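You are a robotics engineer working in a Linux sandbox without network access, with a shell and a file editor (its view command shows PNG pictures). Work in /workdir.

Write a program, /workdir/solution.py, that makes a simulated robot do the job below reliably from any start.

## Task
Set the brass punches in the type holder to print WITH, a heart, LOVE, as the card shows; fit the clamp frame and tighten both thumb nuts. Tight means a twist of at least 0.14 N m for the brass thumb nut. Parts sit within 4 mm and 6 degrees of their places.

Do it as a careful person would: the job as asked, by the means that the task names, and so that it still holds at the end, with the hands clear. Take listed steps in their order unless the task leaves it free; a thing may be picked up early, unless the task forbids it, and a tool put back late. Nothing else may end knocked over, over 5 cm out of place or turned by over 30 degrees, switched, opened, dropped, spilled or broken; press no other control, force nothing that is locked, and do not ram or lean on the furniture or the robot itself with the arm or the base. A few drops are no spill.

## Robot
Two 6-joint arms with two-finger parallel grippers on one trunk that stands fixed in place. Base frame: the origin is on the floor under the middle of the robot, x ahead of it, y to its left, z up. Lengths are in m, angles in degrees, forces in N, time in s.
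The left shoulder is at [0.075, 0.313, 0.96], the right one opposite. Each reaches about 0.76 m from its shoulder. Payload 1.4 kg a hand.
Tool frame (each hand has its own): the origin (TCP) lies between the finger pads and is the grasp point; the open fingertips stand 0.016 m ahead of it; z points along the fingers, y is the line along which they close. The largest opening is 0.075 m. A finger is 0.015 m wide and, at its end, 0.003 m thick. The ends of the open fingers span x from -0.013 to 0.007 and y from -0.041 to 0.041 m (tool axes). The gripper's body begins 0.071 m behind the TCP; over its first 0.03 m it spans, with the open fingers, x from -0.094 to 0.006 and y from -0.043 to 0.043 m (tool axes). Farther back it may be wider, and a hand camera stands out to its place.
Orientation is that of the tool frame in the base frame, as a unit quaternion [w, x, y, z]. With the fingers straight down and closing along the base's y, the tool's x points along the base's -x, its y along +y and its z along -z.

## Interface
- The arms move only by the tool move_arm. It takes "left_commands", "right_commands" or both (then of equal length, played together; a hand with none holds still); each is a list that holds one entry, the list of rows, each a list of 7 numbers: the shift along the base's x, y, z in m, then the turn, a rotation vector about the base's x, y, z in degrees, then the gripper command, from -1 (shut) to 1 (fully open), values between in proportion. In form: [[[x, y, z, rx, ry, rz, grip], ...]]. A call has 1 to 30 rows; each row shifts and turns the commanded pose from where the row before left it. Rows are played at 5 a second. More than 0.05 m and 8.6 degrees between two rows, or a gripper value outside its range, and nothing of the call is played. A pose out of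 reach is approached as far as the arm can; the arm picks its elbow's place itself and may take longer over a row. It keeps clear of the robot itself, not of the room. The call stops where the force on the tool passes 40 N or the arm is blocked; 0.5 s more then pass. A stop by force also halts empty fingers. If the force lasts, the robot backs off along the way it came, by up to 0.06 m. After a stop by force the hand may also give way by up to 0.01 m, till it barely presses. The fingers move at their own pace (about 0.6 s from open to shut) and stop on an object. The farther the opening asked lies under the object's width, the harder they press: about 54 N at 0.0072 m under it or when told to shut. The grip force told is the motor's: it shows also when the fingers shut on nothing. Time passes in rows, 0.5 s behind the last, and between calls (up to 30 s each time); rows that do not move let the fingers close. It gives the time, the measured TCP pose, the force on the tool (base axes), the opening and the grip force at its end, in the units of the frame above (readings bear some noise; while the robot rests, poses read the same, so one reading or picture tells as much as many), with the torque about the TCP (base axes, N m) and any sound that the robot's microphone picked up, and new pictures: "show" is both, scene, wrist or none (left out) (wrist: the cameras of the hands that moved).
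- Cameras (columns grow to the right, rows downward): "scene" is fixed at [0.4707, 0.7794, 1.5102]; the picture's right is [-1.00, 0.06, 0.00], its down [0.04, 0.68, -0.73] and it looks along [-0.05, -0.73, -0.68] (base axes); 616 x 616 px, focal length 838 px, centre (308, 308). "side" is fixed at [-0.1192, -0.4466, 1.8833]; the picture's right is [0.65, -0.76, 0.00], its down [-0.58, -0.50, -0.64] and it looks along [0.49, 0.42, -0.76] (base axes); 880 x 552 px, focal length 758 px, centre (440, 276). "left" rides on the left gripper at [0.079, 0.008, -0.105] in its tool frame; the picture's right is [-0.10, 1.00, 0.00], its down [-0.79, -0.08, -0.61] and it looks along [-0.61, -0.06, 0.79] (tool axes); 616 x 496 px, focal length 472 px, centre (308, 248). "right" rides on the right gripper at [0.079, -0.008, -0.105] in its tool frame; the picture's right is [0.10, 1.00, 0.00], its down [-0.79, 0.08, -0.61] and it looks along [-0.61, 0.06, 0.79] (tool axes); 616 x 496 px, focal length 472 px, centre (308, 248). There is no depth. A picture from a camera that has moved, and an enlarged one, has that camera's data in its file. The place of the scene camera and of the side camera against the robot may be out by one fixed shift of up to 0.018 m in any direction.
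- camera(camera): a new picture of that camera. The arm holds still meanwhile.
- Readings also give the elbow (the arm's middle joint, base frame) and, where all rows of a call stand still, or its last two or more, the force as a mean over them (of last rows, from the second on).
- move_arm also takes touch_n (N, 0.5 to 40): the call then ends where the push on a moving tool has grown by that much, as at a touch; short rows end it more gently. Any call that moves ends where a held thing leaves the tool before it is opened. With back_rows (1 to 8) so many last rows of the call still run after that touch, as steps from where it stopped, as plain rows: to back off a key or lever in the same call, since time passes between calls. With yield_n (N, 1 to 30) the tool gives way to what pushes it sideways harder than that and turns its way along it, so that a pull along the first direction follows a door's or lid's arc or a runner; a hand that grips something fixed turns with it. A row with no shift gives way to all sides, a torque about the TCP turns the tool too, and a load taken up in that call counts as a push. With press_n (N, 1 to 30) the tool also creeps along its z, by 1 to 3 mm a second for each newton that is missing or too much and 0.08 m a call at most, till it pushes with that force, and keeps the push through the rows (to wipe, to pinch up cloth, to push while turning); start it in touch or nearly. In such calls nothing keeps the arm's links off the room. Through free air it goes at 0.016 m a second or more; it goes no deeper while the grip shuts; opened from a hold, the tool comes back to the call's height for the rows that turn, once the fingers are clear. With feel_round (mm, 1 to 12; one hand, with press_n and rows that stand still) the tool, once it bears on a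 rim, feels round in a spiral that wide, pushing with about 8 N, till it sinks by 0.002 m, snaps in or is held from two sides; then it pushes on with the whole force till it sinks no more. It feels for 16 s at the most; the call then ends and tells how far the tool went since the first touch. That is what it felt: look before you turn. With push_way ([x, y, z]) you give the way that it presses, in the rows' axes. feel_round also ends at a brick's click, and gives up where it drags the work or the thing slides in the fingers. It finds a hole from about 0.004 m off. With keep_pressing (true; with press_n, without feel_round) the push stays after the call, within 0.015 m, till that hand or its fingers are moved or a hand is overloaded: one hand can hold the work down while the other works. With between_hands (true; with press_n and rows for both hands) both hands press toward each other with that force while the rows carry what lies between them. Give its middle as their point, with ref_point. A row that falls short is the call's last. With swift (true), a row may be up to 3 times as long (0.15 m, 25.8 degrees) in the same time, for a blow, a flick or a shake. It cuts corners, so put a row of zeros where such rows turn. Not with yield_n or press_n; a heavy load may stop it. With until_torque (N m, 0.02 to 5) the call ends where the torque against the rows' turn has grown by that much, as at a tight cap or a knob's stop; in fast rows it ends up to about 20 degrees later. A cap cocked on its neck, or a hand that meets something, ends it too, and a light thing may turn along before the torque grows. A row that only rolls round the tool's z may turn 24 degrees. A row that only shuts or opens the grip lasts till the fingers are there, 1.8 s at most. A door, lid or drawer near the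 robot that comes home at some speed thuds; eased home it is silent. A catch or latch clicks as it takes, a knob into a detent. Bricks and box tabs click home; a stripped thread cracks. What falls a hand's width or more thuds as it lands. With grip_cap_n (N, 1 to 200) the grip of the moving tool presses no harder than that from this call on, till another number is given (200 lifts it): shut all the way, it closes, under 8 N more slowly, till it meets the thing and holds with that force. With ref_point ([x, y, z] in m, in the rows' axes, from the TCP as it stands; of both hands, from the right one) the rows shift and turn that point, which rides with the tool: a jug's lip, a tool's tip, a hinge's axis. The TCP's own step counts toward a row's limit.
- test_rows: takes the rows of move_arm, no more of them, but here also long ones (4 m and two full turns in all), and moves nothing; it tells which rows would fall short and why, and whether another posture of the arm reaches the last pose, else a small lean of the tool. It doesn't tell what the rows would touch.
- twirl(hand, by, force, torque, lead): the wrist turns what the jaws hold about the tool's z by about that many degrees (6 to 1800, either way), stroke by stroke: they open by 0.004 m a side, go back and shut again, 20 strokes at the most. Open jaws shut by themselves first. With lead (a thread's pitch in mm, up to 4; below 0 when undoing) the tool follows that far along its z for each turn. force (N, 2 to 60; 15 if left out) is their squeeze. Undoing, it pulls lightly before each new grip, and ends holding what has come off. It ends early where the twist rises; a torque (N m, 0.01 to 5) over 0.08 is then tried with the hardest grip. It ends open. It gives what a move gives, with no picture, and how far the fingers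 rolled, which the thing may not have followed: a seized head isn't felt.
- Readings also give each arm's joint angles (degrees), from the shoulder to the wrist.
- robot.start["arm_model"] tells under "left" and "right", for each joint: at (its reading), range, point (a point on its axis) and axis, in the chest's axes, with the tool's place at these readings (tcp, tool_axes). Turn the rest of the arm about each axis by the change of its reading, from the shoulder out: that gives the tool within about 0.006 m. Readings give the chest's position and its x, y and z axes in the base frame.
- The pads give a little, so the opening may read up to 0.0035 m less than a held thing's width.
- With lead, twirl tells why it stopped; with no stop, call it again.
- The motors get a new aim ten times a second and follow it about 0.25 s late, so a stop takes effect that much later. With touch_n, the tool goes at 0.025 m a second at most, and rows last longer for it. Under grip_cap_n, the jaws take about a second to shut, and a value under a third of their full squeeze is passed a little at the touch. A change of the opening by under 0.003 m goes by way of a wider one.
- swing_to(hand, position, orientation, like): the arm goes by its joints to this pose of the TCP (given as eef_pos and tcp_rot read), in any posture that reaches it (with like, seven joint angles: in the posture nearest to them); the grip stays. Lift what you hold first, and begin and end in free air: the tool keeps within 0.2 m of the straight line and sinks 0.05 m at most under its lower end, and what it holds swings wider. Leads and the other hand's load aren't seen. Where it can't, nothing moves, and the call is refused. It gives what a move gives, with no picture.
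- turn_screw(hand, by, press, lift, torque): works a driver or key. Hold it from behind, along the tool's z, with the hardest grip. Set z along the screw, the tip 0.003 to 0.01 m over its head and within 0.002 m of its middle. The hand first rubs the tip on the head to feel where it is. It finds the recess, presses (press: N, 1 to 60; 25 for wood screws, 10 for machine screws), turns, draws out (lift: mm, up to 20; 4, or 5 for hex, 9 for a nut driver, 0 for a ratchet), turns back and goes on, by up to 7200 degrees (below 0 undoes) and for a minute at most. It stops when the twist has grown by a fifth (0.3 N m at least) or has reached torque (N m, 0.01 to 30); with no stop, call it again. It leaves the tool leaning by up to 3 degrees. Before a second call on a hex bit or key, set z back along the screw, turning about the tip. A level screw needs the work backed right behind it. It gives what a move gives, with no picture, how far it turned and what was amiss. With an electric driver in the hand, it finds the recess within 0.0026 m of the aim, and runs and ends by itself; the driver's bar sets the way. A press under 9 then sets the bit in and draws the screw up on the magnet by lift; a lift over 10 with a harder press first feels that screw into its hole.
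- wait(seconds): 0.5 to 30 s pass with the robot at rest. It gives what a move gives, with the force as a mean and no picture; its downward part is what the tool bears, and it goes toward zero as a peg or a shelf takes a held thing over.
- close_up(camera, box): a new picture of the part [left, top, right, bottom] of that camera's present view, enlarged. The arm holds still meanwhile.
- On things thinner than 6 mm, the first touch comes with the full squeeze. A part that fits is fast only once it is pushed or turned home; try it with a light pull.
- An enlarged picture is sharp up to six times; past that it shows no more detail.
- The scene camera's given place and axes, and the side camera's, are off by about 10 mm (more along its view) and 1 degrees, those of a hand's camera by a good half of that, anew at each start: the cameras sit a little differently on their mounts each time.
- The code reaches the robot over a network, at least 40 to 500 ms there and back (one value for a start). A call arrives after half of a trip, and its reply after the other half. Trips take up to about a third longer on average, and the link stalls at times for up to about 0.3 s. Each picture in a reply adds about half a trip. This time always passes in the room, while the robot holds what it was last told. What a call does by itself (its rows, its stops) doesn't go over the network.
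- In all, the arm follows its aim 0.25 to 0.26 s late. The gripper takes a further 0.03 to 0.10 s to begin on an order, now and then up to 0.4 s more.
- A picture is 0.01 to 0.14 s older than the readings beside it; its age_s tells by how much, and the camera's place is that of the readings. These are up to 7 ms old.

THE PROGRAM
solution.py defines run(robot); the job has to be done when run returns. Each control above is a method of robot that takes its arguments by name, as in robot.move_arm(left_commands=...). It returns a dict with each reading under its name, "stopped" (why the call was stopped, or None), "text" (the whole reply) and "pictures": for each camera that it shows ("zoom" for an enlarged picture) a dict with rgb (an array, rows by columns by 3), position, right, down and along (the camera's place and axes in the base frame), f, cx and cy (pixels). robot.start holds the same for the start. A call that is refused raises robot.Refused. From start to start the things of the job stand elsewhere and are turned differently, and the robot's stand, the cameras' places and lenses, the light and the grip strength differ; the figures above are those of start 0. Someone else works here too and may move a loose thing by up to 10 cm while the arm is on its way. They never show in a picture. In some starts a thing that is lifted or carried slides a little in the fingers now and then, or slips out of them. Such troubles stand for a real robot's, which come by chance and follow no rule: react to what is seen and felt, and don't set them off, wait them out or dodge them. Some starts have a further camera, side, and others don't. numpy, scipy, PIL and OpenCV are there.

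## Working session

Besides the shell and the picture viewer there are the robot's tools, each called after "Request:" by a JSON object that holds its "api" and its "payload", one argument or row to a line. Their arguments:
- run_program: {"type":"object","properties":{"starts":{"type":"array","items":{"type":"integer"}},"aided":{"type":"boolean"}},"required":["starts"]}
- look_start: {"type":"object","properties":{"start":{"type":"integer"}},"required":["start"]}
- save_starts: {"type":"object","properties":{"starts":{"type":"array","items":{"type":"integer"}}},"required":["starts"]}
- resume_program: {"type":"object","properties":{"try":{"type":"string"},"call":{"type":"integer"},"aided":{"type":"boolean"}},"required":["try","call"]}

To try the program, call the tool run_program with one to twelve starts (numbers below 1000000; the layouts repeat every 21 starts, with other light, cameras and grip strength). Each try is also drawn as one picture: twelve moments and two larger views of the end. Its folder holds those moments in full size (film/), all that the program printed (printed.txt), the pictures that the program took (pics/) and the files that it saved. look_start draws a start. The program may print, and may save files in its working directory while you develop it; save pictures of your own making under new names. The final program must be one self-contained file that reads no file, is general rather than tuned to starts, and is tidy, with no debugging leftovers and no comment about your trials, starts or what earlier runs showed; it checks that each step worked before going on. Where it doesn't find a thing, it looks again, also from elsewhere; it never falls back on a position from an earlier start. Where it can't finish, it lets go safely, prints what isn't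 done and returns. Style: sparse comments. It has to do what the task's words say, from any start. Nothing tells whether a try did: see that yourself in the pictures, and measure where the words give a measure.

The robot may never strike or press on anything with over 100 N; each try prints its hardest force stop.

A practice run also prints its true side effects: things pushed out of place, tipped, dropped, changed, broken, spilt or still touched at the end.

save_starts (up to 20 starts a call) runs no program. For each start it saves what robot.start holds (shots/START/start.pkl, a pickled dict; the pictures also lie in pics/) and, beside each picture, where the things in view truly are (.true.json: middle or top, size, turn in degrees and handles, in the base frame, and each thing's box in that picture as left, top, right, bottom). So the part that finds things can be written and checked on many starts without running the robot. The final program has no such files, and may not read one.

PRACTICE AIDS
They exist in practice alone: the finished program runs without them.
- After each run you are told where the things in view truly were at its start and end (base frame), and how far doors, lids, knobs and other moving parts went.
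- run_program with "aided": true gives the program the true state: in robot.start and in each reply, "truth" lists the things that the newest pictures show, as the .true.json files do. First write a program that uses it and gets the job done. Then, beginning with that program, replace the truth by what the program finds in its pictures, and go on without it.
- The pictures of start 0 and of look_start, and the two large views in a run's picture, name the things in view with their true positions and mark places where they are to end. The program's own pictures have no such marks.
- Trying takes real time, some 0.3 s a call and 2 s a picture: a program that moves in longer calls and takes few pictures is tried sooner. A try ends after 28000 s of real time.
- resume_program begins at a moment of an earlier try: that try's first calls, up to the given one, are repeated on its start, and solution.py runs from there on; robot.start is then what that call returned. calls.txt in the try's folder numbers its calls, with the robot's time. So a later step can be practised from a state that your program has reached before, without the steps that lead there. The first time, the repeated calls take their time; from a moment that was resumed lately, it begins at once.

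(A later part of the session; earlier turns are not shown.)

```bash
cd /workdir && cat src/h_job.py
```

```text
# ---------------------------------------------------------------- the job

SNUG, TIGHT = 0.17, 0.22
NUT_GRIP, THREAD_START, PITCH = tips_at(0, 0, 3, 0), 27.5, 1.0
SWINGS = [shift(x) @ about(0.011 * Z, turn(Y, angle)) for angle, x in grid([0, -10, 10, -22, 22], [0, -0.002, 0.002])]
ASIDE = np.r_[np.zeros((2, 2)), circle(0, 1, 0, 6)[[0, 3, 1, 4, 2, 5], :2]] * MM
FACE, HOLES = 0.024 * Z, A([-STUD * X, STUD * X]) * MM


def seated(seat, goal):
    off = abs(apply(seat, FACE) - apply(goal, FACE))
    return (off < A([4, 1.8, 2.8]) * MM).all() and norm(rotvec(seat @ inv(goal))) < 12


class Job:
    def __init__(self, robot):
        self.robot, self.world = robot, World(robot)
        self.map, self.planner, self.right = self.world.map, Planner(self.world), self.world.arms["right"]
        self.row, self.nuts, self.origin = [], {}, None
        self.twists, self.misses = collections.Counter(), collections.Counter()

    def loose(self, shape):
        """The loose things that are, or may be, of a shape; the likeliest first."""
        known = self.world.get(shape)
        if known or shape.radius > 0.03:
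            return [known] * bool(known)
        maybe = [t for t in self.map.things if t.shape is shape or (shape.glyph and t.shape.glyph and not t.named)]
        return sorted(maybe, key=lambda t: abs(width_of(t.shape) - width_of(shape)) + 0.0005 * t.moves)

    def find(self, shape):
        for _ in range(3):
            if not self.loose(shape):
                self.world.survey(lambda: self.loose(shape))
        if not self.loose(shape):
            raise Trouble("a part is nowhere to be seen")
        return self.loose(shape)[0]

    def look(self, arm, thing):
        """Measures a thing afresh with a hand's camera; gives the view, or None if it does not show there."""
        if thing not in self.map.things:
            return None
        self.map.loosen(thing, [0.002, 0.002, 0.0003, 0, 0, 0.0005 / thing.shape.radius])
        view = self.world.scan(arm.side, thing.middle, 0.05)
        return view if thing in view.seen else None

    def look_again(self, arm, thing):
        """Looks from higher up, and for a thing that does not show there, all round."""
        arm.travel(arm.within_reach([shift(z=0.05) @ arm.pose], 1)[0])
        view = self.look(arm, thing)
        if not view:
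            self.map.remove(thing)
            self.world.scan(arm.side)
        return view

    def check_hold(self, arm, view):
        """Measures how the held thing sits in the fingers; tells whether it could."""
        tool, down = self.world.aim(view).hand.T, -self.origin.release[2, :3]
        slid = [tool @ swing @ arm.in_hand @ pose(sag * MM * down) for swing in SWINGS for sag in range(0, 16, 3)]
        for freedom in (PINCHED, LOOSE):
            T = self.world.measure(view, arm.held, slid, freedom, tool[:3, :3])
            if T is not None:
                arm.in_hand = inv(tool) @ T
                return True
        return False

    # ------------------------------------------------------------ picking up and setting down

    def take(self, thing, plan):
        arm, grasp = plan.arm, plan.grasp
        back, failure = shift(z=-HOVER * (1 if small(thing) else 1.5)), (thing, arm, grasp.kind)
        self.planner.failures[failure] += 0.02
        arm.asked = plan.spread if small(thing) else 0.075
        arm.travel(thing.T @ grasp.pick @ back)
        if not self.look(arm, thing):
            self.planner.failures[failure] += 0.4
            self.look_again(arm, thing)
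            return False
        goal, arm.asked = thing.T @ grasp.pick, plan.spread
        off = between(arm.pose, goal @ back)
        if norm(off[:3]) > 0.008 or norm(off[3:]) > 0.1 or arm.reach(goal) < -3 or np.isinf(
                self.planner.crowding(thing, goal, grasp.width, plan.spread, 0.0005)):
            return False
        leeway = 1 + 1.5 * arm.stretch(goal)
        if arm.go(goal @ shift(z=-0.028), within=1.5 * leeway) and arm.go(goal, within=leeway * A([0.8, 1, 0.7])):
            if thing.shape is STRAY_FRAME:
                arm.push(-0.0015 * Z)
            arm.grip(0)
            if max(0.003, grasp.width - 0.006) < arm.opening < grasp.width + 0.009:
                self.map.remove(thing)
                self.origin = plan._replace(release=arm.pose @ inv(grasp.hold))
                arm.held, arm.in_hand, arm.least = thing, inv(grasp.hold), max(0.002, grasp.width - 0.0075)
                arm.push(0.028 * Z, step=0.007)
                arm.ahead = STILL
                return True
            arm.grip(plan.spread)
        self.planner.failures[failure] += 0.5
        arm.go(goal @ back)
        return False

    def let_go(self, arm, gap=0.01):
        thing, arm.held = arm.held, None
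        thing.T = arm.pose @ arm.in_hand
        arm.grip(min(0.075, arm.opening + 0.002 + gap))
        arm.go(arm.pose @ shift(z=-HOVER), step=0.008)
        return thing

    def set_down(self, plan, floor=TABLE):
        arm, thing = plan.arm, plan.arm.held
        arm.travel(shift(z=0.035) @ plan.release @ plan.grasp.hold)
        view = self.world.scan(arm.side, apply(plan.release, thing.shape.middle), 0.05)
        self.check_hold(arm, view)
        tools = [plan.release @ inv(arm.in_hand), plan.release @ plan.grasp.hold]
        tools = [grounded(thing.shape, tool @ arm.in_hand, floor - 0.0003) @ inv(arm.in_hand) for tool in tools]
        tool = tools[int(np.isinf(strain(arm, shift(z=0.002) @ tools[0])))]
        arm.go(shift(z=0.01) @ tool, within=3)
        arm.go(tool, 0.004, (3, 3, 1), 2)
        T = self.let_go(arm).T
        self.map.put(thing, flat(*T[:2, 3], heading(T[:3, 0]), floor) if tilt(T) < 45 else T)
        self.look(arm, thing)

    def put_back(self):
        corners = apply(self.origin.release, self.origin.arm.held.shape.corners)
        self.set_down(self.origin, max(TABLE, corners[:, 2].min()))

    def shuttle(self, thing):
        """Brings a small thing a step nearer to being fitted; if it is hemmed in, a neighbour goes first."""
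        spares = [shape for name, shape in PUNCHES.items() if name not in ROW]
        others = [t for t in self.map.things if small(t) and t is not thing and t.moves < 6
                  and not (t.named and t.shape in spares) and norm(t.middle - thing.middle) < 0.16]
        for each in [thing] + sorted(others, key=lambda t: norm(t.middle - thing.middle) + 0.1 * t.moves):
            plan = each.moves < 9 and self.planner.shuttle(each)
            if plan:
                if self.take(each, plan):
                    each.moves += 1
                    self.set_down(plan)
                return
        raise Trouble("a part cannot be taken where it lies")

    def fetch(self, thing):
        """Takes a small thing as it is needed for fitting, or works toward that; tells whether it is in the hand."""
        ready = tilt(thing.T) < 14 and (thing.named or thing.shape is NUT)
        plans = self.planner.holds(self.right, thing, fitting_grasps(thing.shape)) if ready else []
        if plans and plans[0].cost < 1:
            return self.take(thing, plans[0])
        self.shuttle(thing)
        return False

    # ------------------------------------------------------------ the steps

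    def bring_holder(self, holder):
        planner = self.planner
        loose, (crowded,) = planner.in_the_way(planner.bench.T[None])
        if crowded.any():
            return self.shuttle(loose[crowded.argmax()])
        plan = planner.transfer(holder, planner.bench.T)
        if not plan:
            raise Trouble("the holder cannot be brought within reach")
        if self.take(holder, plan):
            self.set_down(plan)

    def read_seat(self, view, holder, punch):
        """Where a punch of the row sits as a view shows it, or None if it is not seated there."""
        T, goal = self.world.measure(self.world.aim(view), punch), self.world.fitted[punch]
        if T is None or not seated(inv(holder.T) @ T, goal):
            return None
        face = view.on_plane(view.project(apply(T, FACE)), apply(punch.T, FACE)[2])
        return shift(apply(inv(holder.T), face)[0] - goal[0, 3]) @ goal

    def sight(self, arm, holder):
        """Measures the holder, the end of its row and the held part in one view; tells whether the holder is there."""
        view = self.look(arm, holder)
        if view:
            self.check_hold(arm, view)
            for punch in self.row[-1:] * (holder.shape is HOLDER):
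                seat = self.read_seat(view, holder, punch)
                if seat is not None:
                    self.world.fitted[punch] = seat
        return bool(view)

    @staticmethod
    def seat(arm, holder, goal, rim, tries):
        """Lowers the held part past a rim onto a pose in the holder; if it lands on the rim, it is tried beside."""
        height = lambda: (inv(holder.T) @ arm.pose @ arm.in_hand - goal)[2, 3]
        for aside in tries:
            arm.go(holder.T @ shift(*aside, rim + 0.002) @ goal @ inv(arm.in_hand), 0.005, (0.6, 0.45, 1.3))
            for _ in range(2):
                arm.push(-(height() + 0.0005) * Z)
                if height() < 0.0015 or arm.force[2] > 6:
                    break
            if height() < 0.45 * rim:
                return True
        return False

    def set_punch(self, punch, holder):
        arm, fitted, width = self.right, self.world.fitted, width_of(punch.shape)
        flip = turn(Z, 0 if arm.in_hand[0, 0] > 0 else 180)
        at = lambda x, up=0.0: shift(x, 0, POCKET_FLOOR * MM + up) @ flip

        def tool(back, up):
            end = fitted[self.row[-1]][0, 3] - width_of(self.row[-1].shape) / 2 if self.row else POCKET_END * MM
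            return holder.T @ at(end - width / 2 - back, up) @ inv(arm.in_hand)

        arm.travel(tool(0.005, 0.034))
        for _ in range(2):
            if not self.sight(arm, holder) or arm.reach(tool(0, 0)) < -2 or tilt(tool(0, 0)) < 160:
                break
            arm.go(tool(0.005, 0.028), within=1.5)
            arm.go(tool(0.004, 0.009), within=2)
            self.sight(arm, holder)
            goal = at(self.close_row(arm, holder) - 0.0014 if self.row else PACKED[0] - 0.003)
            if self.seat(arm, holder, goal, 0.0056, ASIDE[:, ::-1] * (0.4, 1)):
                self.let_go(arm, 0.008)
                return self.confirm_punch(punch, holder, goal)
            arm.go(tool(0.005, 0.034))
        self.put_back()

    def close_row(self, arm, holder):
        """Shoves the row together with the held punch; gives the place at which that then stands."""
        along = lambda: (inv(holder.T) @ arm.pose @ arm.in_hand)[0, 3]
        arm.push((np.clip(PACKED[len(self.row)] - along(), 0.002, 0.012) + 0.008) * holder.T[:3, 0], step=0.002)
        for punch, x in zip(self.row, PACKED):
            self.world.fitted[punch][0, 3] = x
        return along()

    def confirm_punch(self, punch, holder, goal):
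        """Adds a punch to the row if it shows seated; if not, it counts as loose again."""
        arm, fitted = self.right, self.world.fitted
        fitted[punch] = goal
        for _ in range(2):
            view = self.look(arm, holder)
            seat = view and self.read_seat(view, holder, punch)
            if seat is not None:
                fitted[punch] = seat
                return self.row.append(punch)
            arm.travel(shift(z=0.02) @ arm.pose)
        self.map.put(punch, holder.T @ fitted.pop(punch))
        if not self.look(arm, punch):
            self.look_again(arm, punch)

    def check_row(self, holder):
        """Reads the whole row over; from a punch that is amiss on, it has to be set anew."""
        world, found = self.world, set()
        for x, y, z in ((25, 0, 70), (-35, 0, 70), (0, 8, 85), (-50, -8, 60), (35, -8, 60)):
            self.right.travel(holder.T @ tips_at(x, y, z, 180))
            view = self.look(self.right, holder)
            found |= {punch for punch in self.row if view and punch not in found and view.inside(punch.middle, 70)
                      and self.read_seat(view, holder, punch) is not None}
            if len(found) == len(ROW):
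                holder.shape = world.base = SET_HOLDER
                return world.fitted.clear()
        if not view:
            return self.look_again(self.right, holder)
        while any(punch not in found for punch in self.row):
            punch = self.row.pop()
            self.map.put(punch, holder.T @ world.fitted.pop(punch))
        world.scan("right")

    def fit_frame(self, frame, holder):
        seat = shift(z=FRAME_SEAT * MM)
        plan = self.planner.transfer(frame, holder.T @ shift(z=0.004) @ seat)
        if not plan:
            raise Trouble("the frame cannot be brought onto the holder")
        if not self.take(frame, plan):
            return
        arm = plan.arm
        tool = lambda up: holder.T @ shift(z=up) @ seat @ inv(arm.in_hand)
        arm.travel(tool(0.04))
        for _ in range(2):
            if not self.sight(arm, holder):
                break
            arm.go(tool(0.026), within=1.5)
            self.sight(arm, holder)
            arm.go(tool(0.0205), within=(1.2, 0.7, 1.5))
            if self.seat(arm, holder, shift(z=0.007) @ seat, 0.007, ASIDE * (1.6, 0.7)):
                arm.push(-(arm.pose - tool(0.001))[2, 3] * Z)
                self.let_go(arm, 0.012)
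                return self.confirm_frame(arm, frame, holder)
            arm.go(tool(0.035))
        self.put_back()

    def confirm_frame(self, arm, frame, holder):
        world = self.world
        view = self.look(arm, holder) or world.view(arm.side)
        frame.T = holder.T @ shift(z=FRAME_SEAT * MM)
        raised = [frame.T @ shift(z=z) @ turn(Y, pitch) for z, pitch in ((0.007, 4), (0.007, -4), (0.015, 0))]
        for freedom in (ROCKING, LOOSE):
            T = world.measure(view, frame, raised, freedom, holder.T[:3, :3])
            if T is not None:
                if norm(apply(T, HOLES) - apply(frame.T, HOLES), axis=1).max() < 0.0045:
                    holder.shape = world.base = CLAMPED_HOLDER
                else:
                    frame.shape, frame.floor = STRAY_FRAME, None
                    self.map.put(frame, T)
                return

    # ------------------------------------------------------------ the nuts

    def stroke(self, holder, stud, height):
        """A nut's poses along the longest turn that the hand can give it on a stud."""
        at = lambda angles: holder.T @ shift(stud * MM, 0, height * MM) @ turn(Z, -angles)
        angles = np.arange(0, 720, 3)
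        tools = at(angles) @ NUT_GRIP
        free = np.minimum(self.right.reach(tools), self.right.reach(tools @ shift(z=-HOVER))) > 5
        free &= self.world.room_for_hand(tools, 0.034) > -0.005
        best = max(np.split(angles, np.flatnonzero(~free)), key=len)[1:]
        if len(best) < 15:
            raise Trouble("there is no room to turn a nut")
        best = np.linspace(best[0], best[-1], len(best) // 4 + 2)
        return pose(np.outer(best[0] - best, Z) * PITCH * MM / 360) @ at(best)

    def mount(self, nut, stud):
        self.map.remove(nut)
        self.nuts[stud], self.twists[stud], self.misses[stud] = nut, 0, 0
        self.world.fitted[nut] = shift(stud * MM, 0, THREAD_START * MM)

    def bring_nut(self, nut, holder):
        free = [stud for stud in (STUD, -STUD) if stud not in self.nuts]
        for stud in free:
            if norm(place(inv(holder.T) @ nut.T)[:2] - [stud * MM, 0]) < 0.004 and tilt(nut.T) < 10:
                return self.mount(nut, stud)
        if self.fetch(nut):
            self.start_nut(nut, holder, free[0])

    def start_nut(self, nut, holder, stud):
        """Sets the held nut on a stud and turns it, till a light pull shows that the thread has it."""
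        arm = self.right

        def poses(up):
            way = self.stroke(holder, stud, THREAD_START + up) @ turn(Z, heading((NUT_GRIP @ arm.in_hand)[:3, 0]))
            return way[int(skip * len(way)):]

        for skip, spread in ((0.45, 1.8), (0.25, 3.0), (0.6, 2.4)):
            arm.travel(poses(24)[0] @ inv(arm.in_hand))
            if not self.sight(arm, holder) or tilt(arm.in_hand) < 165:
                continue
            arm.go(poses(9)[0] @ inv(arm.in_hand), within=1.5)
            self.sight(arm, holder)
            self.seat(arm, holder, inv(holder.T) @ poses(-1)[0], 0.0035, ASIDE * spread)
            arm.follow(poses(-2)[1:] @ inv(arm.in_hand), until_torque=TIGHT)
            low = arm.pose
            arm.follow([shift(z=0.007) @ low], 0.003)
            if (arm.pose - low)[2, 3] / MM + arm.force[2] / 2 < -0.5:
                arm.follow([low], 0.003)
                self.let_go(arm, 0.012)
                return self.mount(nut, stud)
            arm.go(shift(z=0.02) @ low)
        self.put_back()

    def sight_nut(self, holder, stud):
        """Measures a nut on its stud, and by it the holder if too little of that shows; tells whether it is there."""
        world, nut = self.world, self.nuts[stud]
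        self.map.loosen(holder, [0.002, 0.002, 0, 0, 0, 0.01])
        view = world.view("right")
        seen = world.track(view, holder)
        fit = refit(world.aim(view), NUT, [nut.T], 0.008, nut, A([0.003, 0.003, 0.002, 0.02, 0.02, 0.02]))
        if fit.support < 0.55:
            return False
        off = place(fit.T) - place(nut.T)
        if not seen:
            holder.T = shift(*off[:2]) @ holder.T
        world.fitted[nut][2, 3] = np.clip(world.fitted[nut][2, 3] + off[2], NUT_SEAT * MM, STUD_TOP * MM)
        return True

    def turn_nut(self, holder, stud):
        """Gives a nut one stroke: briskly while it runs down, and once it bears, slowly till it is tight."""
        arm, snug = self.right, self.twists[stud] > 0
        tools = lambda: np.array_split(self.stroke(holder, stud, NUT_SEAT) @ NUT_GRIP, 1 + 2 * snug)[int(snug)]
        arm.asked = 0.034
        arm.travel(tools()[0] @ shift(z=-HOVER))
        if not self.sight_nut(holder, stud):
            self.misses[stud] += 1
            self.look_again(arm, holder)
            if self.misses[stud] > 2:
                del self.world.fitted[self.nuts.pop(stud)]
            return
        way, stopped = tools(), None
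        if arm.go(way[0] @ shift(z=-0.02), within=2) and arm.go(way[0], within=(0.8, 1.2, 1.2), tries=3):
            arm.grip(0)
            if abs(arm.opening - 0.021) < 0.003:
                reply = arm.follow(way[1:], spin=2 if snug else 13, until_torque=TIGHT if snug else SNUG)
                self.misses[stud], stopped = 0, reply["stopped"]
            arm.grip(0.034)
        arm.go(arm.pose @ shift(z=-HOVER))
        bears = stopped and "torque" in stopped and self.world.fitted[self.nuts[stud]][2, 3] < (NUT_SEAT + 3.5) * MM
        self.twists[stud] = self.twists[stud] + 1 if bears else 0

    def step(self):
        """Does the next thing that is needed; tells whether there was any."""
        world, planner = self.world, self.planner
        holder = self.find(HOLDER)
        off_bench = lambda: not planner.bench or gap_between(HOLDER, holder.T, planner.bench.T) > 0.015
        if off_bench():
            if not world.clamped:
                self.find(FRAME)
            planner.choose_bench()
        if off_bench():
            self.bring_holder(holder)
        elif len(self.row) < len(ROW):
            punch = self.find(PUNCHES[ROW[len(self.row)]])
            if self.fetch(punch):
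                self.set_punch(punch, holder)
        elif holder.shape is HOLDER:
            self.check_row(holder)
        elif not world.clamped:
            self.fit_frame(self.find(FRAME), holder)
        elif len(self.nuts) < 2:
            self.bring_nut(self.find(NUT), holder)
        elif min(self.twists[stud] for stud in self.nuts) < 3:
            self.turn_nut(holder, min(self.nuts, key=lambda stud: self.twists[stud]))
        else:
            return False
        return True

    def recover(self, arm):
        """Frees a hand after a mishap: what it still holds goes back, what it lost is looked for."""
        if arm.opening > arm.least:
            return self.put_back()
        thing, arm.held, holder = arm.held, None, self.world.holder
        arm.go(arm.within_reach([shift(z=0.04) @ arm.pose], 1)[0])
        arm.grip(0.075)
        if thing.shape.kind is FRAME and holder and holder.distance(place(arm.pose) * [1, 1, 0] + TABLE * Z) < 0.02:
            self.confirm_frame(arm, thing, holder)
        self.world.scan(arm.side)

    def begin(self):
        for arm in self.world.arms.values():
            self.world.calibrate(arm)
        views = self.world.survey()
        if not self.world.complete():
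            views += self.world.survey(self.world.complete)
        self.world.chart_table(views)

    def work(self):
        troubles, surveyed, steps = 0, 0, collections.Counter()
        while True:
            stage = len(self.row), self.world.base, len(self.nuts)
            steps[stage] += 1
            if steps[stage] > (90 if len(self.nuts) == 2 else 36):
                raise Trouble("too many tries came to nothing")
            try:
                for arm in self.world.arms.values():
                    if arm.held:
                        self.recover(arm)
                if surveyed < troubles:
                    surveyed = troubles
                    self.world.survey()
                if not self.step():
                    return
            except Slipped:
                pass
            except (Trouble, self.robot.Refused):
                troubles += 1
                if troubles > 4:
                    raise

    def undone(self):
        punches = ["the punches " + " ".join(ROW[len(self.row):])] * (len(self.row) < len(ROW))
        loose = 2 - sum(self.twists[stud] > 0 for stud in self.nuts)
        return punches + ["the clamp frame"] * (not self.world.clamped) + ["%d of the nuts" % loose] * (loose > 0)

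    def withdraw(self):
        for arm in self.world.arms.values():
            with contextlib.suppress(Trouble, self.robot.Refused):
                if arm.held:
                    self.recover(arm)
            with contextlib.suppress(Trouble, self.robot.Refused):
                if arm.held:
                    self.let_go(arm)
                arm.travel(arm.home)


def run(robot):
    job = Job(robot)
    try:
        job.begin()
        job.work()
    except (Trouble, robot.Refused) as trouble:
        print("Stopped: %s." % trouble)
    job.withdraw()
    print("Not done: %s." % ", ".join(job.undone()) if job.undone() else "The type is set and both nuts are tight.")
```

```bash
cd /workdir && cat src/e_arm.py src/f_world.py
```

```text
# ---------------------------------------------------------------- arms

class Trouble(Exception):
    pass


class Slipped(Trouble):
    pass


DEGREES = np.repeat([1, 180 / np.pi], 3)
STILL = np.zeros(6)
RISES = A([0, 7, 14, 22, 32, 45, 60, 80, 105, 135, 170]) * MM


class Arm:
    """Moves one hand between true poses."""

    def __init__(self, world, side):
        self.world, self.robot, self.map, self.side = world, world.robot, world.map, side
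        self.held, self.in_hand, self.least, self.asked, self.read, self.ahead = None, None, 0.0, 0.075, None, STILL
        self.note(self.robot.start)
        self.given_mount = self.mount = inv(self.read) @ camera_of(self.robot.start["pictures"][side])
        outward = np.sign(SHOULDER[side][1])
        self.home = tool_at(SHOULDER[side] + [0.2, 0.1 * outward, 0.02], 25 * outward)

    def note(self, reply):
        turned = Rotation.from_quat(np.roll(reply[self.side + "_tcp_rot"], -1)).as_matrix()
        before, self.read = self.read, pose(reply[self.side + "_eef_pos"], turned)
        self.opening, self.force = reply[self.side + "_opening"], A(reply[self.side + "_force"])
        if before is not None:
            self.map.moved(self.side, joints(self.side, self.read) - joints(self.side, before))
        return reply

    @property
    def pose(self):
        return self.map.tool(self.side, self.read)

    def reach(self, T):
        return self.map.reach(self.side, T)

    def stretch(self, T):
        """From 0 to 1: the farther out the hand is, the less exactly it comes to rest."""
        return ramp(norm((place(T) - SHOULDER[self.side])[..., :2], axis=-1), 0.47, 0.65)

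    def within_reach(self, poses, margin):
        """The poses, drawn toward the shoulder as far as is needed."""
        poses = np.array(poses)
        for _ in range(25):
            beyond = self.reach(poses) < margin
            poses[beyond, :2, 3] += 0.006 * unit(SHOULDER[self.side] - place(poses[beyond]))[:, :2]
            if not beyond.any():
                break
        return poses

    def play(self, rows, **options):
        """Plays rows, and keeps count of how far the commanded pose is ahead of the measured one."""
        aim, grip = nudged(self.read, self.ahead), float(np.clip(self.asked / 0.0375 - 1, -1, 1))
        for first in range(0, len(rows), 30):
            part = rows[first:first + 30]
            commands = {self.side + "_commands": [[[*map(float, row), grip] for row in part]]}
            reply = self.note(self.robot.move_arm(**commands, **options))
            aim = functools.reduce(nudged, A(part) / DEGREES, aim)
            if reply["stopped"] or "out of reach" in reply["text"]:
                aim = self.read
            self.ahead = between(self.read, aim)
            if self.held and self.opening < self.least:
                raise Slipped("the %s hand lost what it held" % self.side)
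            if reply["stopped"]:
                break
        return reply

    def follow(self, poses, step=0.045, spin=8.3, **options):
        rows, last = [], nudged(self.read, self.ahead)
        for T in poses:
            read = self.map.reading_for(self.side, T, self.read)
            d, last = between(last, read) * DEGREES, read
            count = int(max(norm(d[:3]) / step, norm(d[3:]) / spin)) + 1
            rows += [d / count] * count
        return self.play(rows + [STILL], **options, **({"swift": True} if spin > 8.5 else {}))

    def go(self, T, step=0.012, within=8, tries=6):
        """A straight move, corrected till the hand is within some mm in its axes; tells whether nothing held it up."""
        for _ in range(tries):
            stopped = self.follow([T], step)["stopped"]
            off = between(self.pose, T)
            free = not stopped and norm(off[:3]) < 0.008
            swing = abs(off[5]) * (self.held.shape.radius if self.held else 0)
            if not free or (np.maximum(abs(off[:3] @ T[:3, :3]), swing * Y) < A(within) * MM).all():
                break
            self.ahead = STILL
        return free

    def push(self, *shifts, step=0.003):
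        """Shifts the commanded pose, whatever the hand touches."""
        counts = (norm(shifts, axis=1) / step).astype(int) + 1
        return self.play([*np.repeat(np.c_[shifts, 0 * A(shifts)] / counts[:, None], counts, 0), STILL])

    def grip(self, opening):
        self.asked = opening
        return self.play([STILL])

    def raised(self, poses):
        """The poses of a way, lifted just clear of what stands on the table."""
        count, k = len(poses), np.arange(len(poses))
        levels = self.within_reach(pose(np.outer(RISES, Z))[:, None] @ poses, min(2, *self.reach(poses[[0, -1]])))
        room = self.world.room_for_hand(levels, max(self.opening, self.asked), self.held, self.in_hand)
        near_ends = room[0, [0, -1]].min() + 0.1 * np.minimum(k, k[::-1]) / count - 0.002
        lack = np.maximum(np.minimum(0.011 if self.held else 0.02, near_ends) - room, 0)
        needed = (lack + 0.02 * RISES[:, None]).argmin(0)
        level = (needed - np.maximum(abs(k[:, None] - k) - 1, 0)).max(1)
        return np.r_[levels[level, k][int(level[0] == 0):count - (level[-1] == 0)], poses[-1:]]

    def hazard(self, poses):
        """How ill a load would fare along a way, were it to slip: it should be low and far from the table's edge."""
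        world, P = self.world, place(poses @ self.in_hand)
        height = np.maximum(P[:, 2] - TABLE, 0.02)
        bare = world.lookup(np.minimum(world.to_edge, world.to_clutter), P)
        return (10 * height + 3 * np.exp(-bare / (height if small(self.held) else 0.02))).mean()

    def route(self, goal):
        start = self.pose
        q0, q1, line = joints(self.side, start), joints(self.side, goal), place(goal) - place(start)
        turns = abs(q1 - q0) / A([6.5] * 5 + [6.5 if self.held else 18])
        t = np.linspace(0, 1, 3 + int(max(*turns, norm(line) / (0.019 if self.held else 0.035))))[:, None]
        poses = pose(place(start) + t * line, [chain(self.side, q)[2][:3, :3] for q in q0 + t * (q1 - q0)])
        poses[-1] = goal
        if not self.held or norm(line) < 0.08:
            return self.raised(poses)
        bulge = np.minimum(np.minimum(t, 1 - t), 0.1 / norm(line)) * np.cross(Z, line)
        ways = [(bend, self.raised(pose(bend * bulge) @ poses)) for bend in (0, 0.33, -0.33, 0.66, -0.66, 1, -1)]
        return min(ways, key=lambda way: self.hazard(way[1]) + 0.15 * abs(way[0]))[1]

    def sweep(self, goal):
        stopped = self.follow(self.route(goal), spin=8.3 if self.held else 24)["stopped"]
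        self.ahead = STILL
        return not stopped

    def travel(self, goal):
        """Goes through free air, with the other hand out of the way."""
        for _ in range(3):
            for other in self.world.arms.values():
                if other is not self and norm(place(other.pose) - place(other.home)) > 0.06:
                    other.sweep(other.home)
            if self.sweep(goal):
                return
            self.go(shift(z=0.02) @ self.pose)
        raise Trouble("the %s arm is blocked" % self.side)


# ---------------------------------------------------------------- finding and keeping track of things

# height over the table, headings, and the support and colour that a fit needs
LARGE = {BOARD: (0, range(-45, 136, 4), 0.65, 0.8), FRAME: (0.012, range(-130, -49, 3), 0.62, 0.58),
         HOLDER: (0, range(-130, -49, 3), 0.52, 0.55), CARD: (0, range(-120, -59, 4), 0.52, 0.25)}
ASTRAY = {STRAY_FRAME: (0.005, range(-180, 0, 3), 0.66, 0.6), HOLDER: (0.008, range(-130, -49, 3), 0.7, 0.55)}
LOOKOUTS = (40, 0.36, 22), (12, 0.36, 25), (-12, 0.34, 25), (-5, 0.26, 0), (40, 0.27, 0)
LOOSE = np.repeat([0.004, 0.15], 3)
PINCHED, ROCKING = A([[0.003, 0.001, 0.002, 0.002, 0.1, 0.005], [0.003, 0.003, 0.003, 0.003, 0.05, 0.03]])
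CELL, CORNER, CELLS = 0.005, A([0.2, -0.7]), (281, 131)


def gap_between(shape, T0, T1):
    return norm(apply(T0, shape.corners) - apply(T1, shape.corners), axis=1).max()


def small(thing):
    return thing.shape.radius < 0.03


class World:
    def __init__(self, robot):
        self.robot, self.map = robot, Map()
        self.arms = {side: Arm(self, side) for side in SHOULDER}
        self.white, self.dull, self.fitted = {}, collections.defaultdict(list), {}
        self.base, self.rest, self.surveys = HOLDER, None, 0
        self.to_edge = self.to_clutter = np.ones(CELLS, np.float32)

    @property
    def holder(self):
        return self.get(HOLDER)

    @property
    def clamped(self):
        return self.base is CLAMPED_HOLDER

    @property
    def things(self):
        """What lies loose, the frame's rest, and the parts that ride on the holder."""
        holder = self.holder
        for part, seat in self.fitted.items() if holder else ():
            part.T = holder.T @ seat
        return self.map.things + [self.rest] * bool(self.rest) + list(self.fitted) * bool(holder)

    def get(self, shape):
        return next((t for t in self.map.things if t.shape.kind is shape and (t.named or not small(t))), None)

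    def complete(self):
        return all(map(self.get, LARGE)) and sum(map(small, self.map.things)) >= len(PUNCHES) + 2

    def aim(self, lens):
        """Gives a lens the best present estimate of its pose."""
        lens.things, arm = self.things, self.arms.get(lens.name)
        if not arm:
            lens.camera = nudged(lens.given, self.map.of("scene"))
            return lens
        tool = self.map.tool(arm.side, lens.given @ inv(arm.given_mount))
        lens.camera = tool @ pose(R=rot(np.degrees(self.map.of(arm.side)[CAMERA_TURN]))) @ arm.mount
        lens.hand = Thing(gripper(round(lens.opening / MM, 1)), tool)
        if arm.held:
            arm.held.T = tool @ arm.in_hand
            lens.things = self.things + [arm.held]
        return lens

    def view(self, camera, whole=None, around=None, half=0.05):
        if whole is None:
            picture = self.robot.camera(camera=camera)["pictures"][camera]
        else:
            reach_px = whole.size / whole.size[0] * np.clip(half * whole.scale(around), 52, 300)
            middle = np.clip(whole.project(around), reach_px, whole.size - reach_px)
            box = [int(c) for c in (*(middle - reach_px), *(middle + reach_px))]
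            picture = self.robot.close_up(camera=camera, box=box)["pictures"]["zoom"]
        view = View(picture, self.white.setdefault(camera, table_white(np.asarray(picture["rgb"]))))
        view.name, view.given = camera, view.camera
        if camera in self.arms:
            view.opening = self.arms[camera].opening
            view.mask -= view.outline([self.aim(view).hand], int(0.008 * view.f))
        return self.aim(view)

    def calibrate(self, arm):
        """Finds where the fingertips are for the hand's camera; the brightest of several pictures shows them best."""
        inward, brightest, fits = -np.sign(SHOULDER[arm.side][1]), 0, []
        for azimuth, lean in ((25, 0), (5, 5), (15, -10), (35, 15), (-10, 0), (20, 25)):
            arm.travel(self.lookout(arm, inward * azimuth, 0.33, lean))
            picture = self.robot.camera(camera=arm.side)["pictures"][arm.side]
            brightest = np.maximum(brightest, np.asarray(picture["rgb"]))
            self.white[arm.side] = table_white(brightest)
            view = View(dict(picture, rgb=brightest), self.white[arm.side])
            view.camera = arm.given_mount
            fits.append(find_fingers(view, round(arm.opening / MM, 1)))
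            if len(fits) > 1 and fits[-1].support > 0.93:
                break
        arm.mount = inv(best_of(fits).T) @ arm.given_mount

    def lookout(self, arm, azimuth, radius, lean, height=0.97):
        return tool_at(SHOULDER[arm.side] * [1, 1, 0] + rot(azimuth * Z) @ [radius, 0, height], azimuth, lean)

    def record(self, view, thing, fit):
        thing.named |= fit.letter > 0.85
        if thing.shape is NUT:
            fit.T = fit.T @ turn(Z, heading((inv(fit.T) @ thing.T)[:3, 0]))
        self.map.observe(view, thing, fit)
        board, holder = self.get(BOARD), self.holder
        floors = [TABLE]
        if small(thing) and holder and holder.distance(place(thing.T) * [1, 1, 0] + (TABLE + 0.004) * Z) < 0:
            floors = [TABLE + POCKET_FLOOR * MM] * (thing.shape is not NUT)
        elif small(thing) and (not board or board.distance(thing.middle * [1, 1, 0] + TABLE * Z) < 0.01):
            floors = []
        if not small(thing) and thing.floor:
            self.map.settle(thing, thing.floor, np.inf)
        elif floors:
            self.map.settle(thing, floors[0])
        for twin in [t for t in self.map.things if small(t) and small(thing) and t is not thing]:
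            if thing.distance(twin.middle) < 0 and twin.distance(thing.middle) < 0:
                self.map.remove(twin)
        if thing.shape is FRAME:
            self.rest = Thing(REST, thing.T @ shift(z=-0.012))
        self.aim(view)

    def track(self, view, thing, least=0.0):
        """Fits a known thing again near its place; tells whether it is there."""
        if thing not in self.map.things:
            return False
        radius = np.clip(2.5 * self.map.doubt(view, thing) + 0.005, 0.008, 0.06)
        spin = 2 if not small(thing) else 8
        poses = [about(thing.middle, turn(Z, k * spin)) @ thing.T for k in (0, 1, -1, 2, -2)]
        freedom = np.repeat([0.05, 0.2], 3) if small(thing) else self.map.freedom(view, thing.T, thing.floor)
        fit = refit(view, thing.shape, poses, radius, thing, freedom)
        if small(thing):
            fit = polished(view, fit, thing)
            facing = thing.shape.faces(apply(inv(fit.T), view.eye)) and fit.letter
            good = believable(fit) and (not facing or fit.letter > 0.85)
        else:
            good = fit.support > max(least, LARGE[thing.shape.kind][2] - 0.05) and fit.share > 0.1
        if good:
            self.record(view, thing, fit)
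        return good

    def measure(self, view, thing, nudges=(), freedom=LOOSE, axes=np.eye(3)):
        """The pose of a held or fitted part as the view shows it, or None."""
        fits = []
        for T in by_letter(view, thing.shape, thing.T, thing) + [thing.T, *nudges]:
            fits.append(Fit(view, thing.shape, T, but=thing, freedom=freedom, axes=axes))
            if fits[-1].support > 0.68 + 0.07 * small(thing) and (fits[-1].letter > 0.9 or not thing.shape.glyph):
                break
        fit = best_of(fits)
        surprise = 0.12 * (gap_between(thing.shape, fit.T, thing.T) > 0.004)
        return fit.T if fit.support > surprise + (0.4 if fit.letter > 0.85 else 0.55) else None

    def seek_missing(self, view):
        for shape in [BOARD, FRAME] * (not self.clamped) + [self.base, CARD]:
            if not self.get(shape.kind):
                self.seek_large(view, shape)
        for shape in [HOLDER] * (self.base is HOLDER) + [STRAY_FRAME] * (not self.clamped):
            if self.surveys and view.name != "scene" and not self.get(shape.kind):
                self.seek_large(view, shape, astray=True)

    def seek_large(self, view, shape, astray=False):
        height, yaws, support, tint = ASTRAY[shape] if astray else LARGE[shape.kind]
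        floor = None if astray else TABLE + height
        turned = lambda p: [flat(*p[:2], yaw, TABLE + height) @ turn(X, roll)
                            for yaw in yaws for roll in ((0, -14, 14) if astray else (0,))]
        lookalikes = {HOLDER: [FRAME, BOARD], FRAME: [HOLDER] * astray}.get(shape.kind, [])
        mask, view.mask = view.mask, view.mask * (1 - view.outline(filter(None, map(self.get, lookalikes))))
        areas = [(A([0.55, 0]), 0.42)]
        if shape is CARD:
            middles = grid(np.arange(0.45, 0.76, 0.08), np.arange(-0.56, 0.6, 0.08), [TABLE + 0.05])
            found = [search(view, [(shape, T) for T in turned(p)[::2]], p, 0.045, 0.004)[0]
                     for p in middles[view.inside(middles, 30) & (view.scale(middles) > 1100)]]
            areas = [(place(T), 0.025) for _, _, T in sorted(found, key=lambda f: -f[0])[:2]]
        fits = [refit(view, shape, turned(p), radius, None, self.map.freedom(view, turned(p)[0], floor))
                for p, radius in areas]
        view.mask = mask
        fits = [fit for fit in fits if fit.support > support and fit.tint > tint and fit.share > 0.6]
        if fits:
            self.record(view, self.get(shape.kind) or Thing(shape, best_of(fits).T, floor), best_of(fits))

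    def study(self, view, wanted):
        """Accounts for the punches and nuts in a close view; gives those that are seen."""
        visible = [t for t in self.map.things if small(t) and wanted(t.middle) and view.share(t) > 0.6]
        seen = [t for t in sorted(visible, key=lambda t: norm(t.middle - view.eye)) if self.track(view, t)]
        missing, tried = [t for t in visible if t not in seen], []
        while True:
            view.things = [t for t in view.things if t not in missing]
            spots = [p for p in view.brass_spots(self.brassy(view.things)) if wanted(p) and
                     view.inside(p, 0.016 * view.scale(p)) and all(norm(p - q) > 0.006 for q in tried)]
            if not spots:
                break
            tried.append(spots[0])
            mask = view.mask
            view.mask = mask * (1 - view.outline(self.brassy(view.things)))
            fit = recognise(view, spots[0])
            view.mask = mask
            if not believable(fit) or abs(fit.middle[2] - TABLE - 0.02) > 0.06:
                self.dull[view.name].append(spots[0])
                continue
            thing = (fit.letter > 0.85 and self.get(fit.shape)) or self.kin(view, fit, seen)
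            missing = [t for t in missing if t is not thing]
            if thing.shape is not fit.shape:
                self.map.remove(thing)
                thing.shape, thing.named = fit.shape, False
            self.record(view, thing, fit)
            seen.append(thing)
        for thing in missing:
            if view.share(thing) > 0.85 and self.gone(view, thing):
                self.map.remove(thing)
        self.aim(view)
        return seen

    def kin(self, view, fit, seen):
        """The known thing that a fit most likely stands for, or else a new one."""
        alike = [t for t in self.map.things if t not in seen and small(t) and (t.shape is NUT) == (fit.shape is NUT)
                 and not (t.named and fit.letter > 0.85)
                 and norm(t.middle - fit.middle) < 0.015 + 2 * self.map.doubt(view, t)]
        return min(alike, key=lambda t: norm(t.middle - fit.middle), default=Thing(fit.shape, fit.T))

    def gone(self, view, thing):
        return thing in self.map.things and self.map.doubt(view, thing) < 0.008 and self.colour_on(view, thing) < 0.25

    def brassy(self, things):
        rows = [Thing(FULL_ROW, t.T) for t in things if t.shape is self.base is not HOLDER]
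        return rows + [t for t in things if small(t) or t.shape is CARD]

    @staticmethod
    def colour_on(view, thing):
        area = view.outline([thing]) * view.mask
        return (getattr(view, thing.shape.colour) * area).sum() / (area.sum() + 1)

    def scan(self, camera, focus=None, radius=0.06):
        """Brings the map up to date with what a camera shows, round a focus or everywhere."""
        view = self.view(camera)
        wanted = lambda p: focus is None or norm((p - focus)[:2]) < radius
        large = [t for t in map(self.get, LARGE) if t and (focus is None or t.distance(focus) < radius)
                 and view.share(t) > (0.12 if focus is not None and norm(t.middle - focus) < 0.01 else 0.25)]
        view.seen = [t for t in large if self.track(view, t, 0.76)]
        if focus is None:
            self.seek_missing(view)
        if focus is not None:
            close = [t for t in self.map.things if small(t) and wanted(t.middle) and view.share(t) > 0.6]
            view.seen += [t for t in close if view.scale(t.middle) > 2200 and self.track(view, t)]
        zoomed = []
        while len(zoomed) < 12:
            doubtful = [t.middle for t in self.map.things if small(t) and t not in view.seen and view.share(t) > 0.7
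                        and (focus is not None or self.colour_on(view, t) < 0.25 or self.map.doubt(view, t) > 0.006)]
            strange = [p for p in view.brass_spots(self.brassy(view.things)) if view.inside(p, 0.014 * view.scale(p))
                       and sum(norm(p - q) < 0.02 for q in self.dull[camera]) < 2 + self.surveys]
            places = [p for p in doubtful + strange if wanted(p) and view.scale(p) > 500 + 400 * (camera != "scene")
                      and all(norm(view.project(p) - q) > 0.025 * view.scale(p) for q in zoomed)]
            if not places:
                break
            zoomed.append(view.project(places[0]))
            view.seen += self.study(self.view(camera, view, places[0], 0.06), wanted)
            self.aim(view)
        for thing in (t for t in large if t not in view.seen):
            if self.track(view, thing):
                view.seen.append(thing)
            elif view.share(thing) > 0.7 and thing.shape in (self.base, FRAME):
                self.seek_large(view, thing.shape)
        return view

    def survey(self, done=lambda: False):
        """Looks the table over with every camera, each time from slightly other places."""
        rng, views = np.random.default_rng(self.surveys), []
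        for arm in self.arms.values():
            arm.travel(arm.home)
        views.append(self.scan("scene"))
        for side, inward in (("left", -1), ("right", 1)):
            for azimuth, radius, lean in LOOKOUTS:
                if done():
                    return views
                jitter = rng.uniform(-1, 1, 3) * [14, 0.03, 6] * (self.surveys > 0)
                self.arms[side].travel(self.lookout(self.arms[side], *A([inward * azimuth, radius, lean]) + jitter))
                views.append(self.scan(side))
        self.surveys += 1
        return views

    def chart_table(self, views):
        """Maps the bare table: its edges, and the things on it that are no part of the job."""
        cells = np.dstack([*np.meshgrid(*(CORNER[k] + CELL * np.arange(CELLS[1 - k]) for k in (0, 1))),
                           np.full(CELLS, TABLE)])
        votes, weights = np.zeros((2, *CELLS), np.float32)
        for view in map(self.aim, views):
            clear = view.mask * (1 - view.outline(self.things, int(0.006 * view.f / (view.eye[2] - TABLE))))
            weight = sample(clear, view.project(cells), cv2.BORDER_CONSTANT) * (view.scale(cells) / 1000) ** 2
            votes += weight * sample(view.plain, view.project(cells))
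            weights += weight
        bare = cv2.morphologyEx(np.uint8(votes > 0.45 * weights), cv2.MORPH_OPEN, np.ones((3, 3)))
        for thing in self.things:
            bare |= thing.distance(cells * [1, 1, 0] + thing.middle[2] * Z) < (0.014 if small(thing) else 0.024)
        _, labels, stats, _ = cv2.connectedComponentsWithStats(bare)
        table = np.zeros(CELLS, np.uint8)
        cv2.fillConvexPoly(table, cv2.convexHull(cv2.findNonZero(np.uint8(labels == 1 + stats[1:, 4].argmax()))), 1)
        self.to_edge = CELL * cv2.distanceTransform(np.pad(table, 1), cv2.DIST_L2, 5)[1:-1, 1:-1]
        clutter = cv2.morphologyEx(np.uint8((bare == 0) & (weights > 0) & (self.to_edge > 0.015)), cv2.MORPH_OPEN,
                                   np.ones((2, 2)))
        self.to_clutter = CELL * (cv2.distanceTransform(1 - clutter, cv2.DIST_L2, 5) - 1)

    @staticmethod
    def lookup(chart, P):
        i, j = np.moveaxis(((P[..., :2] - CORNER) / CELL).round().astype(int), -1, 0)
        return chart[np.clip(j, 0, CELLS[0] - 1), np.clip(i, 0, CELLS[1] - 1)]

    def room(self, P, but=(), limit=0.03):
        """The distance from each point to the nearest thing, up to a limit."""
        room, low, high = np.full(P.shape[:-1], limit), P.reshape(-1, 3).min(0), P.reshape(-1, 3).max(0)
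        for thing in self.things:
            middle, radius = thing.middle, thing.shape.radius + limit
            if thing not in but and norm(middle - np.clip(middle, low, high)) < radius:
                near = np.square(P - middle).sum(-1) < radius ** 2
                room[near] = np.minimum(room[near], thing.distance(P[near]) - 0.012 * (thing.shape is CARD))
        return room

    def room_for_hand(self, poses, opening, held=None, in_hand=None):
        skin = gripper(round(opening / MM)).skin
        if held:
            skin = np.r_[skin, apply(in_hand, held.shape.dots[0][::4])]
        P = apply(poses, skin)
        return np.minimum(self.room(P), P[..., 2] - TABLE).min(-1)
```

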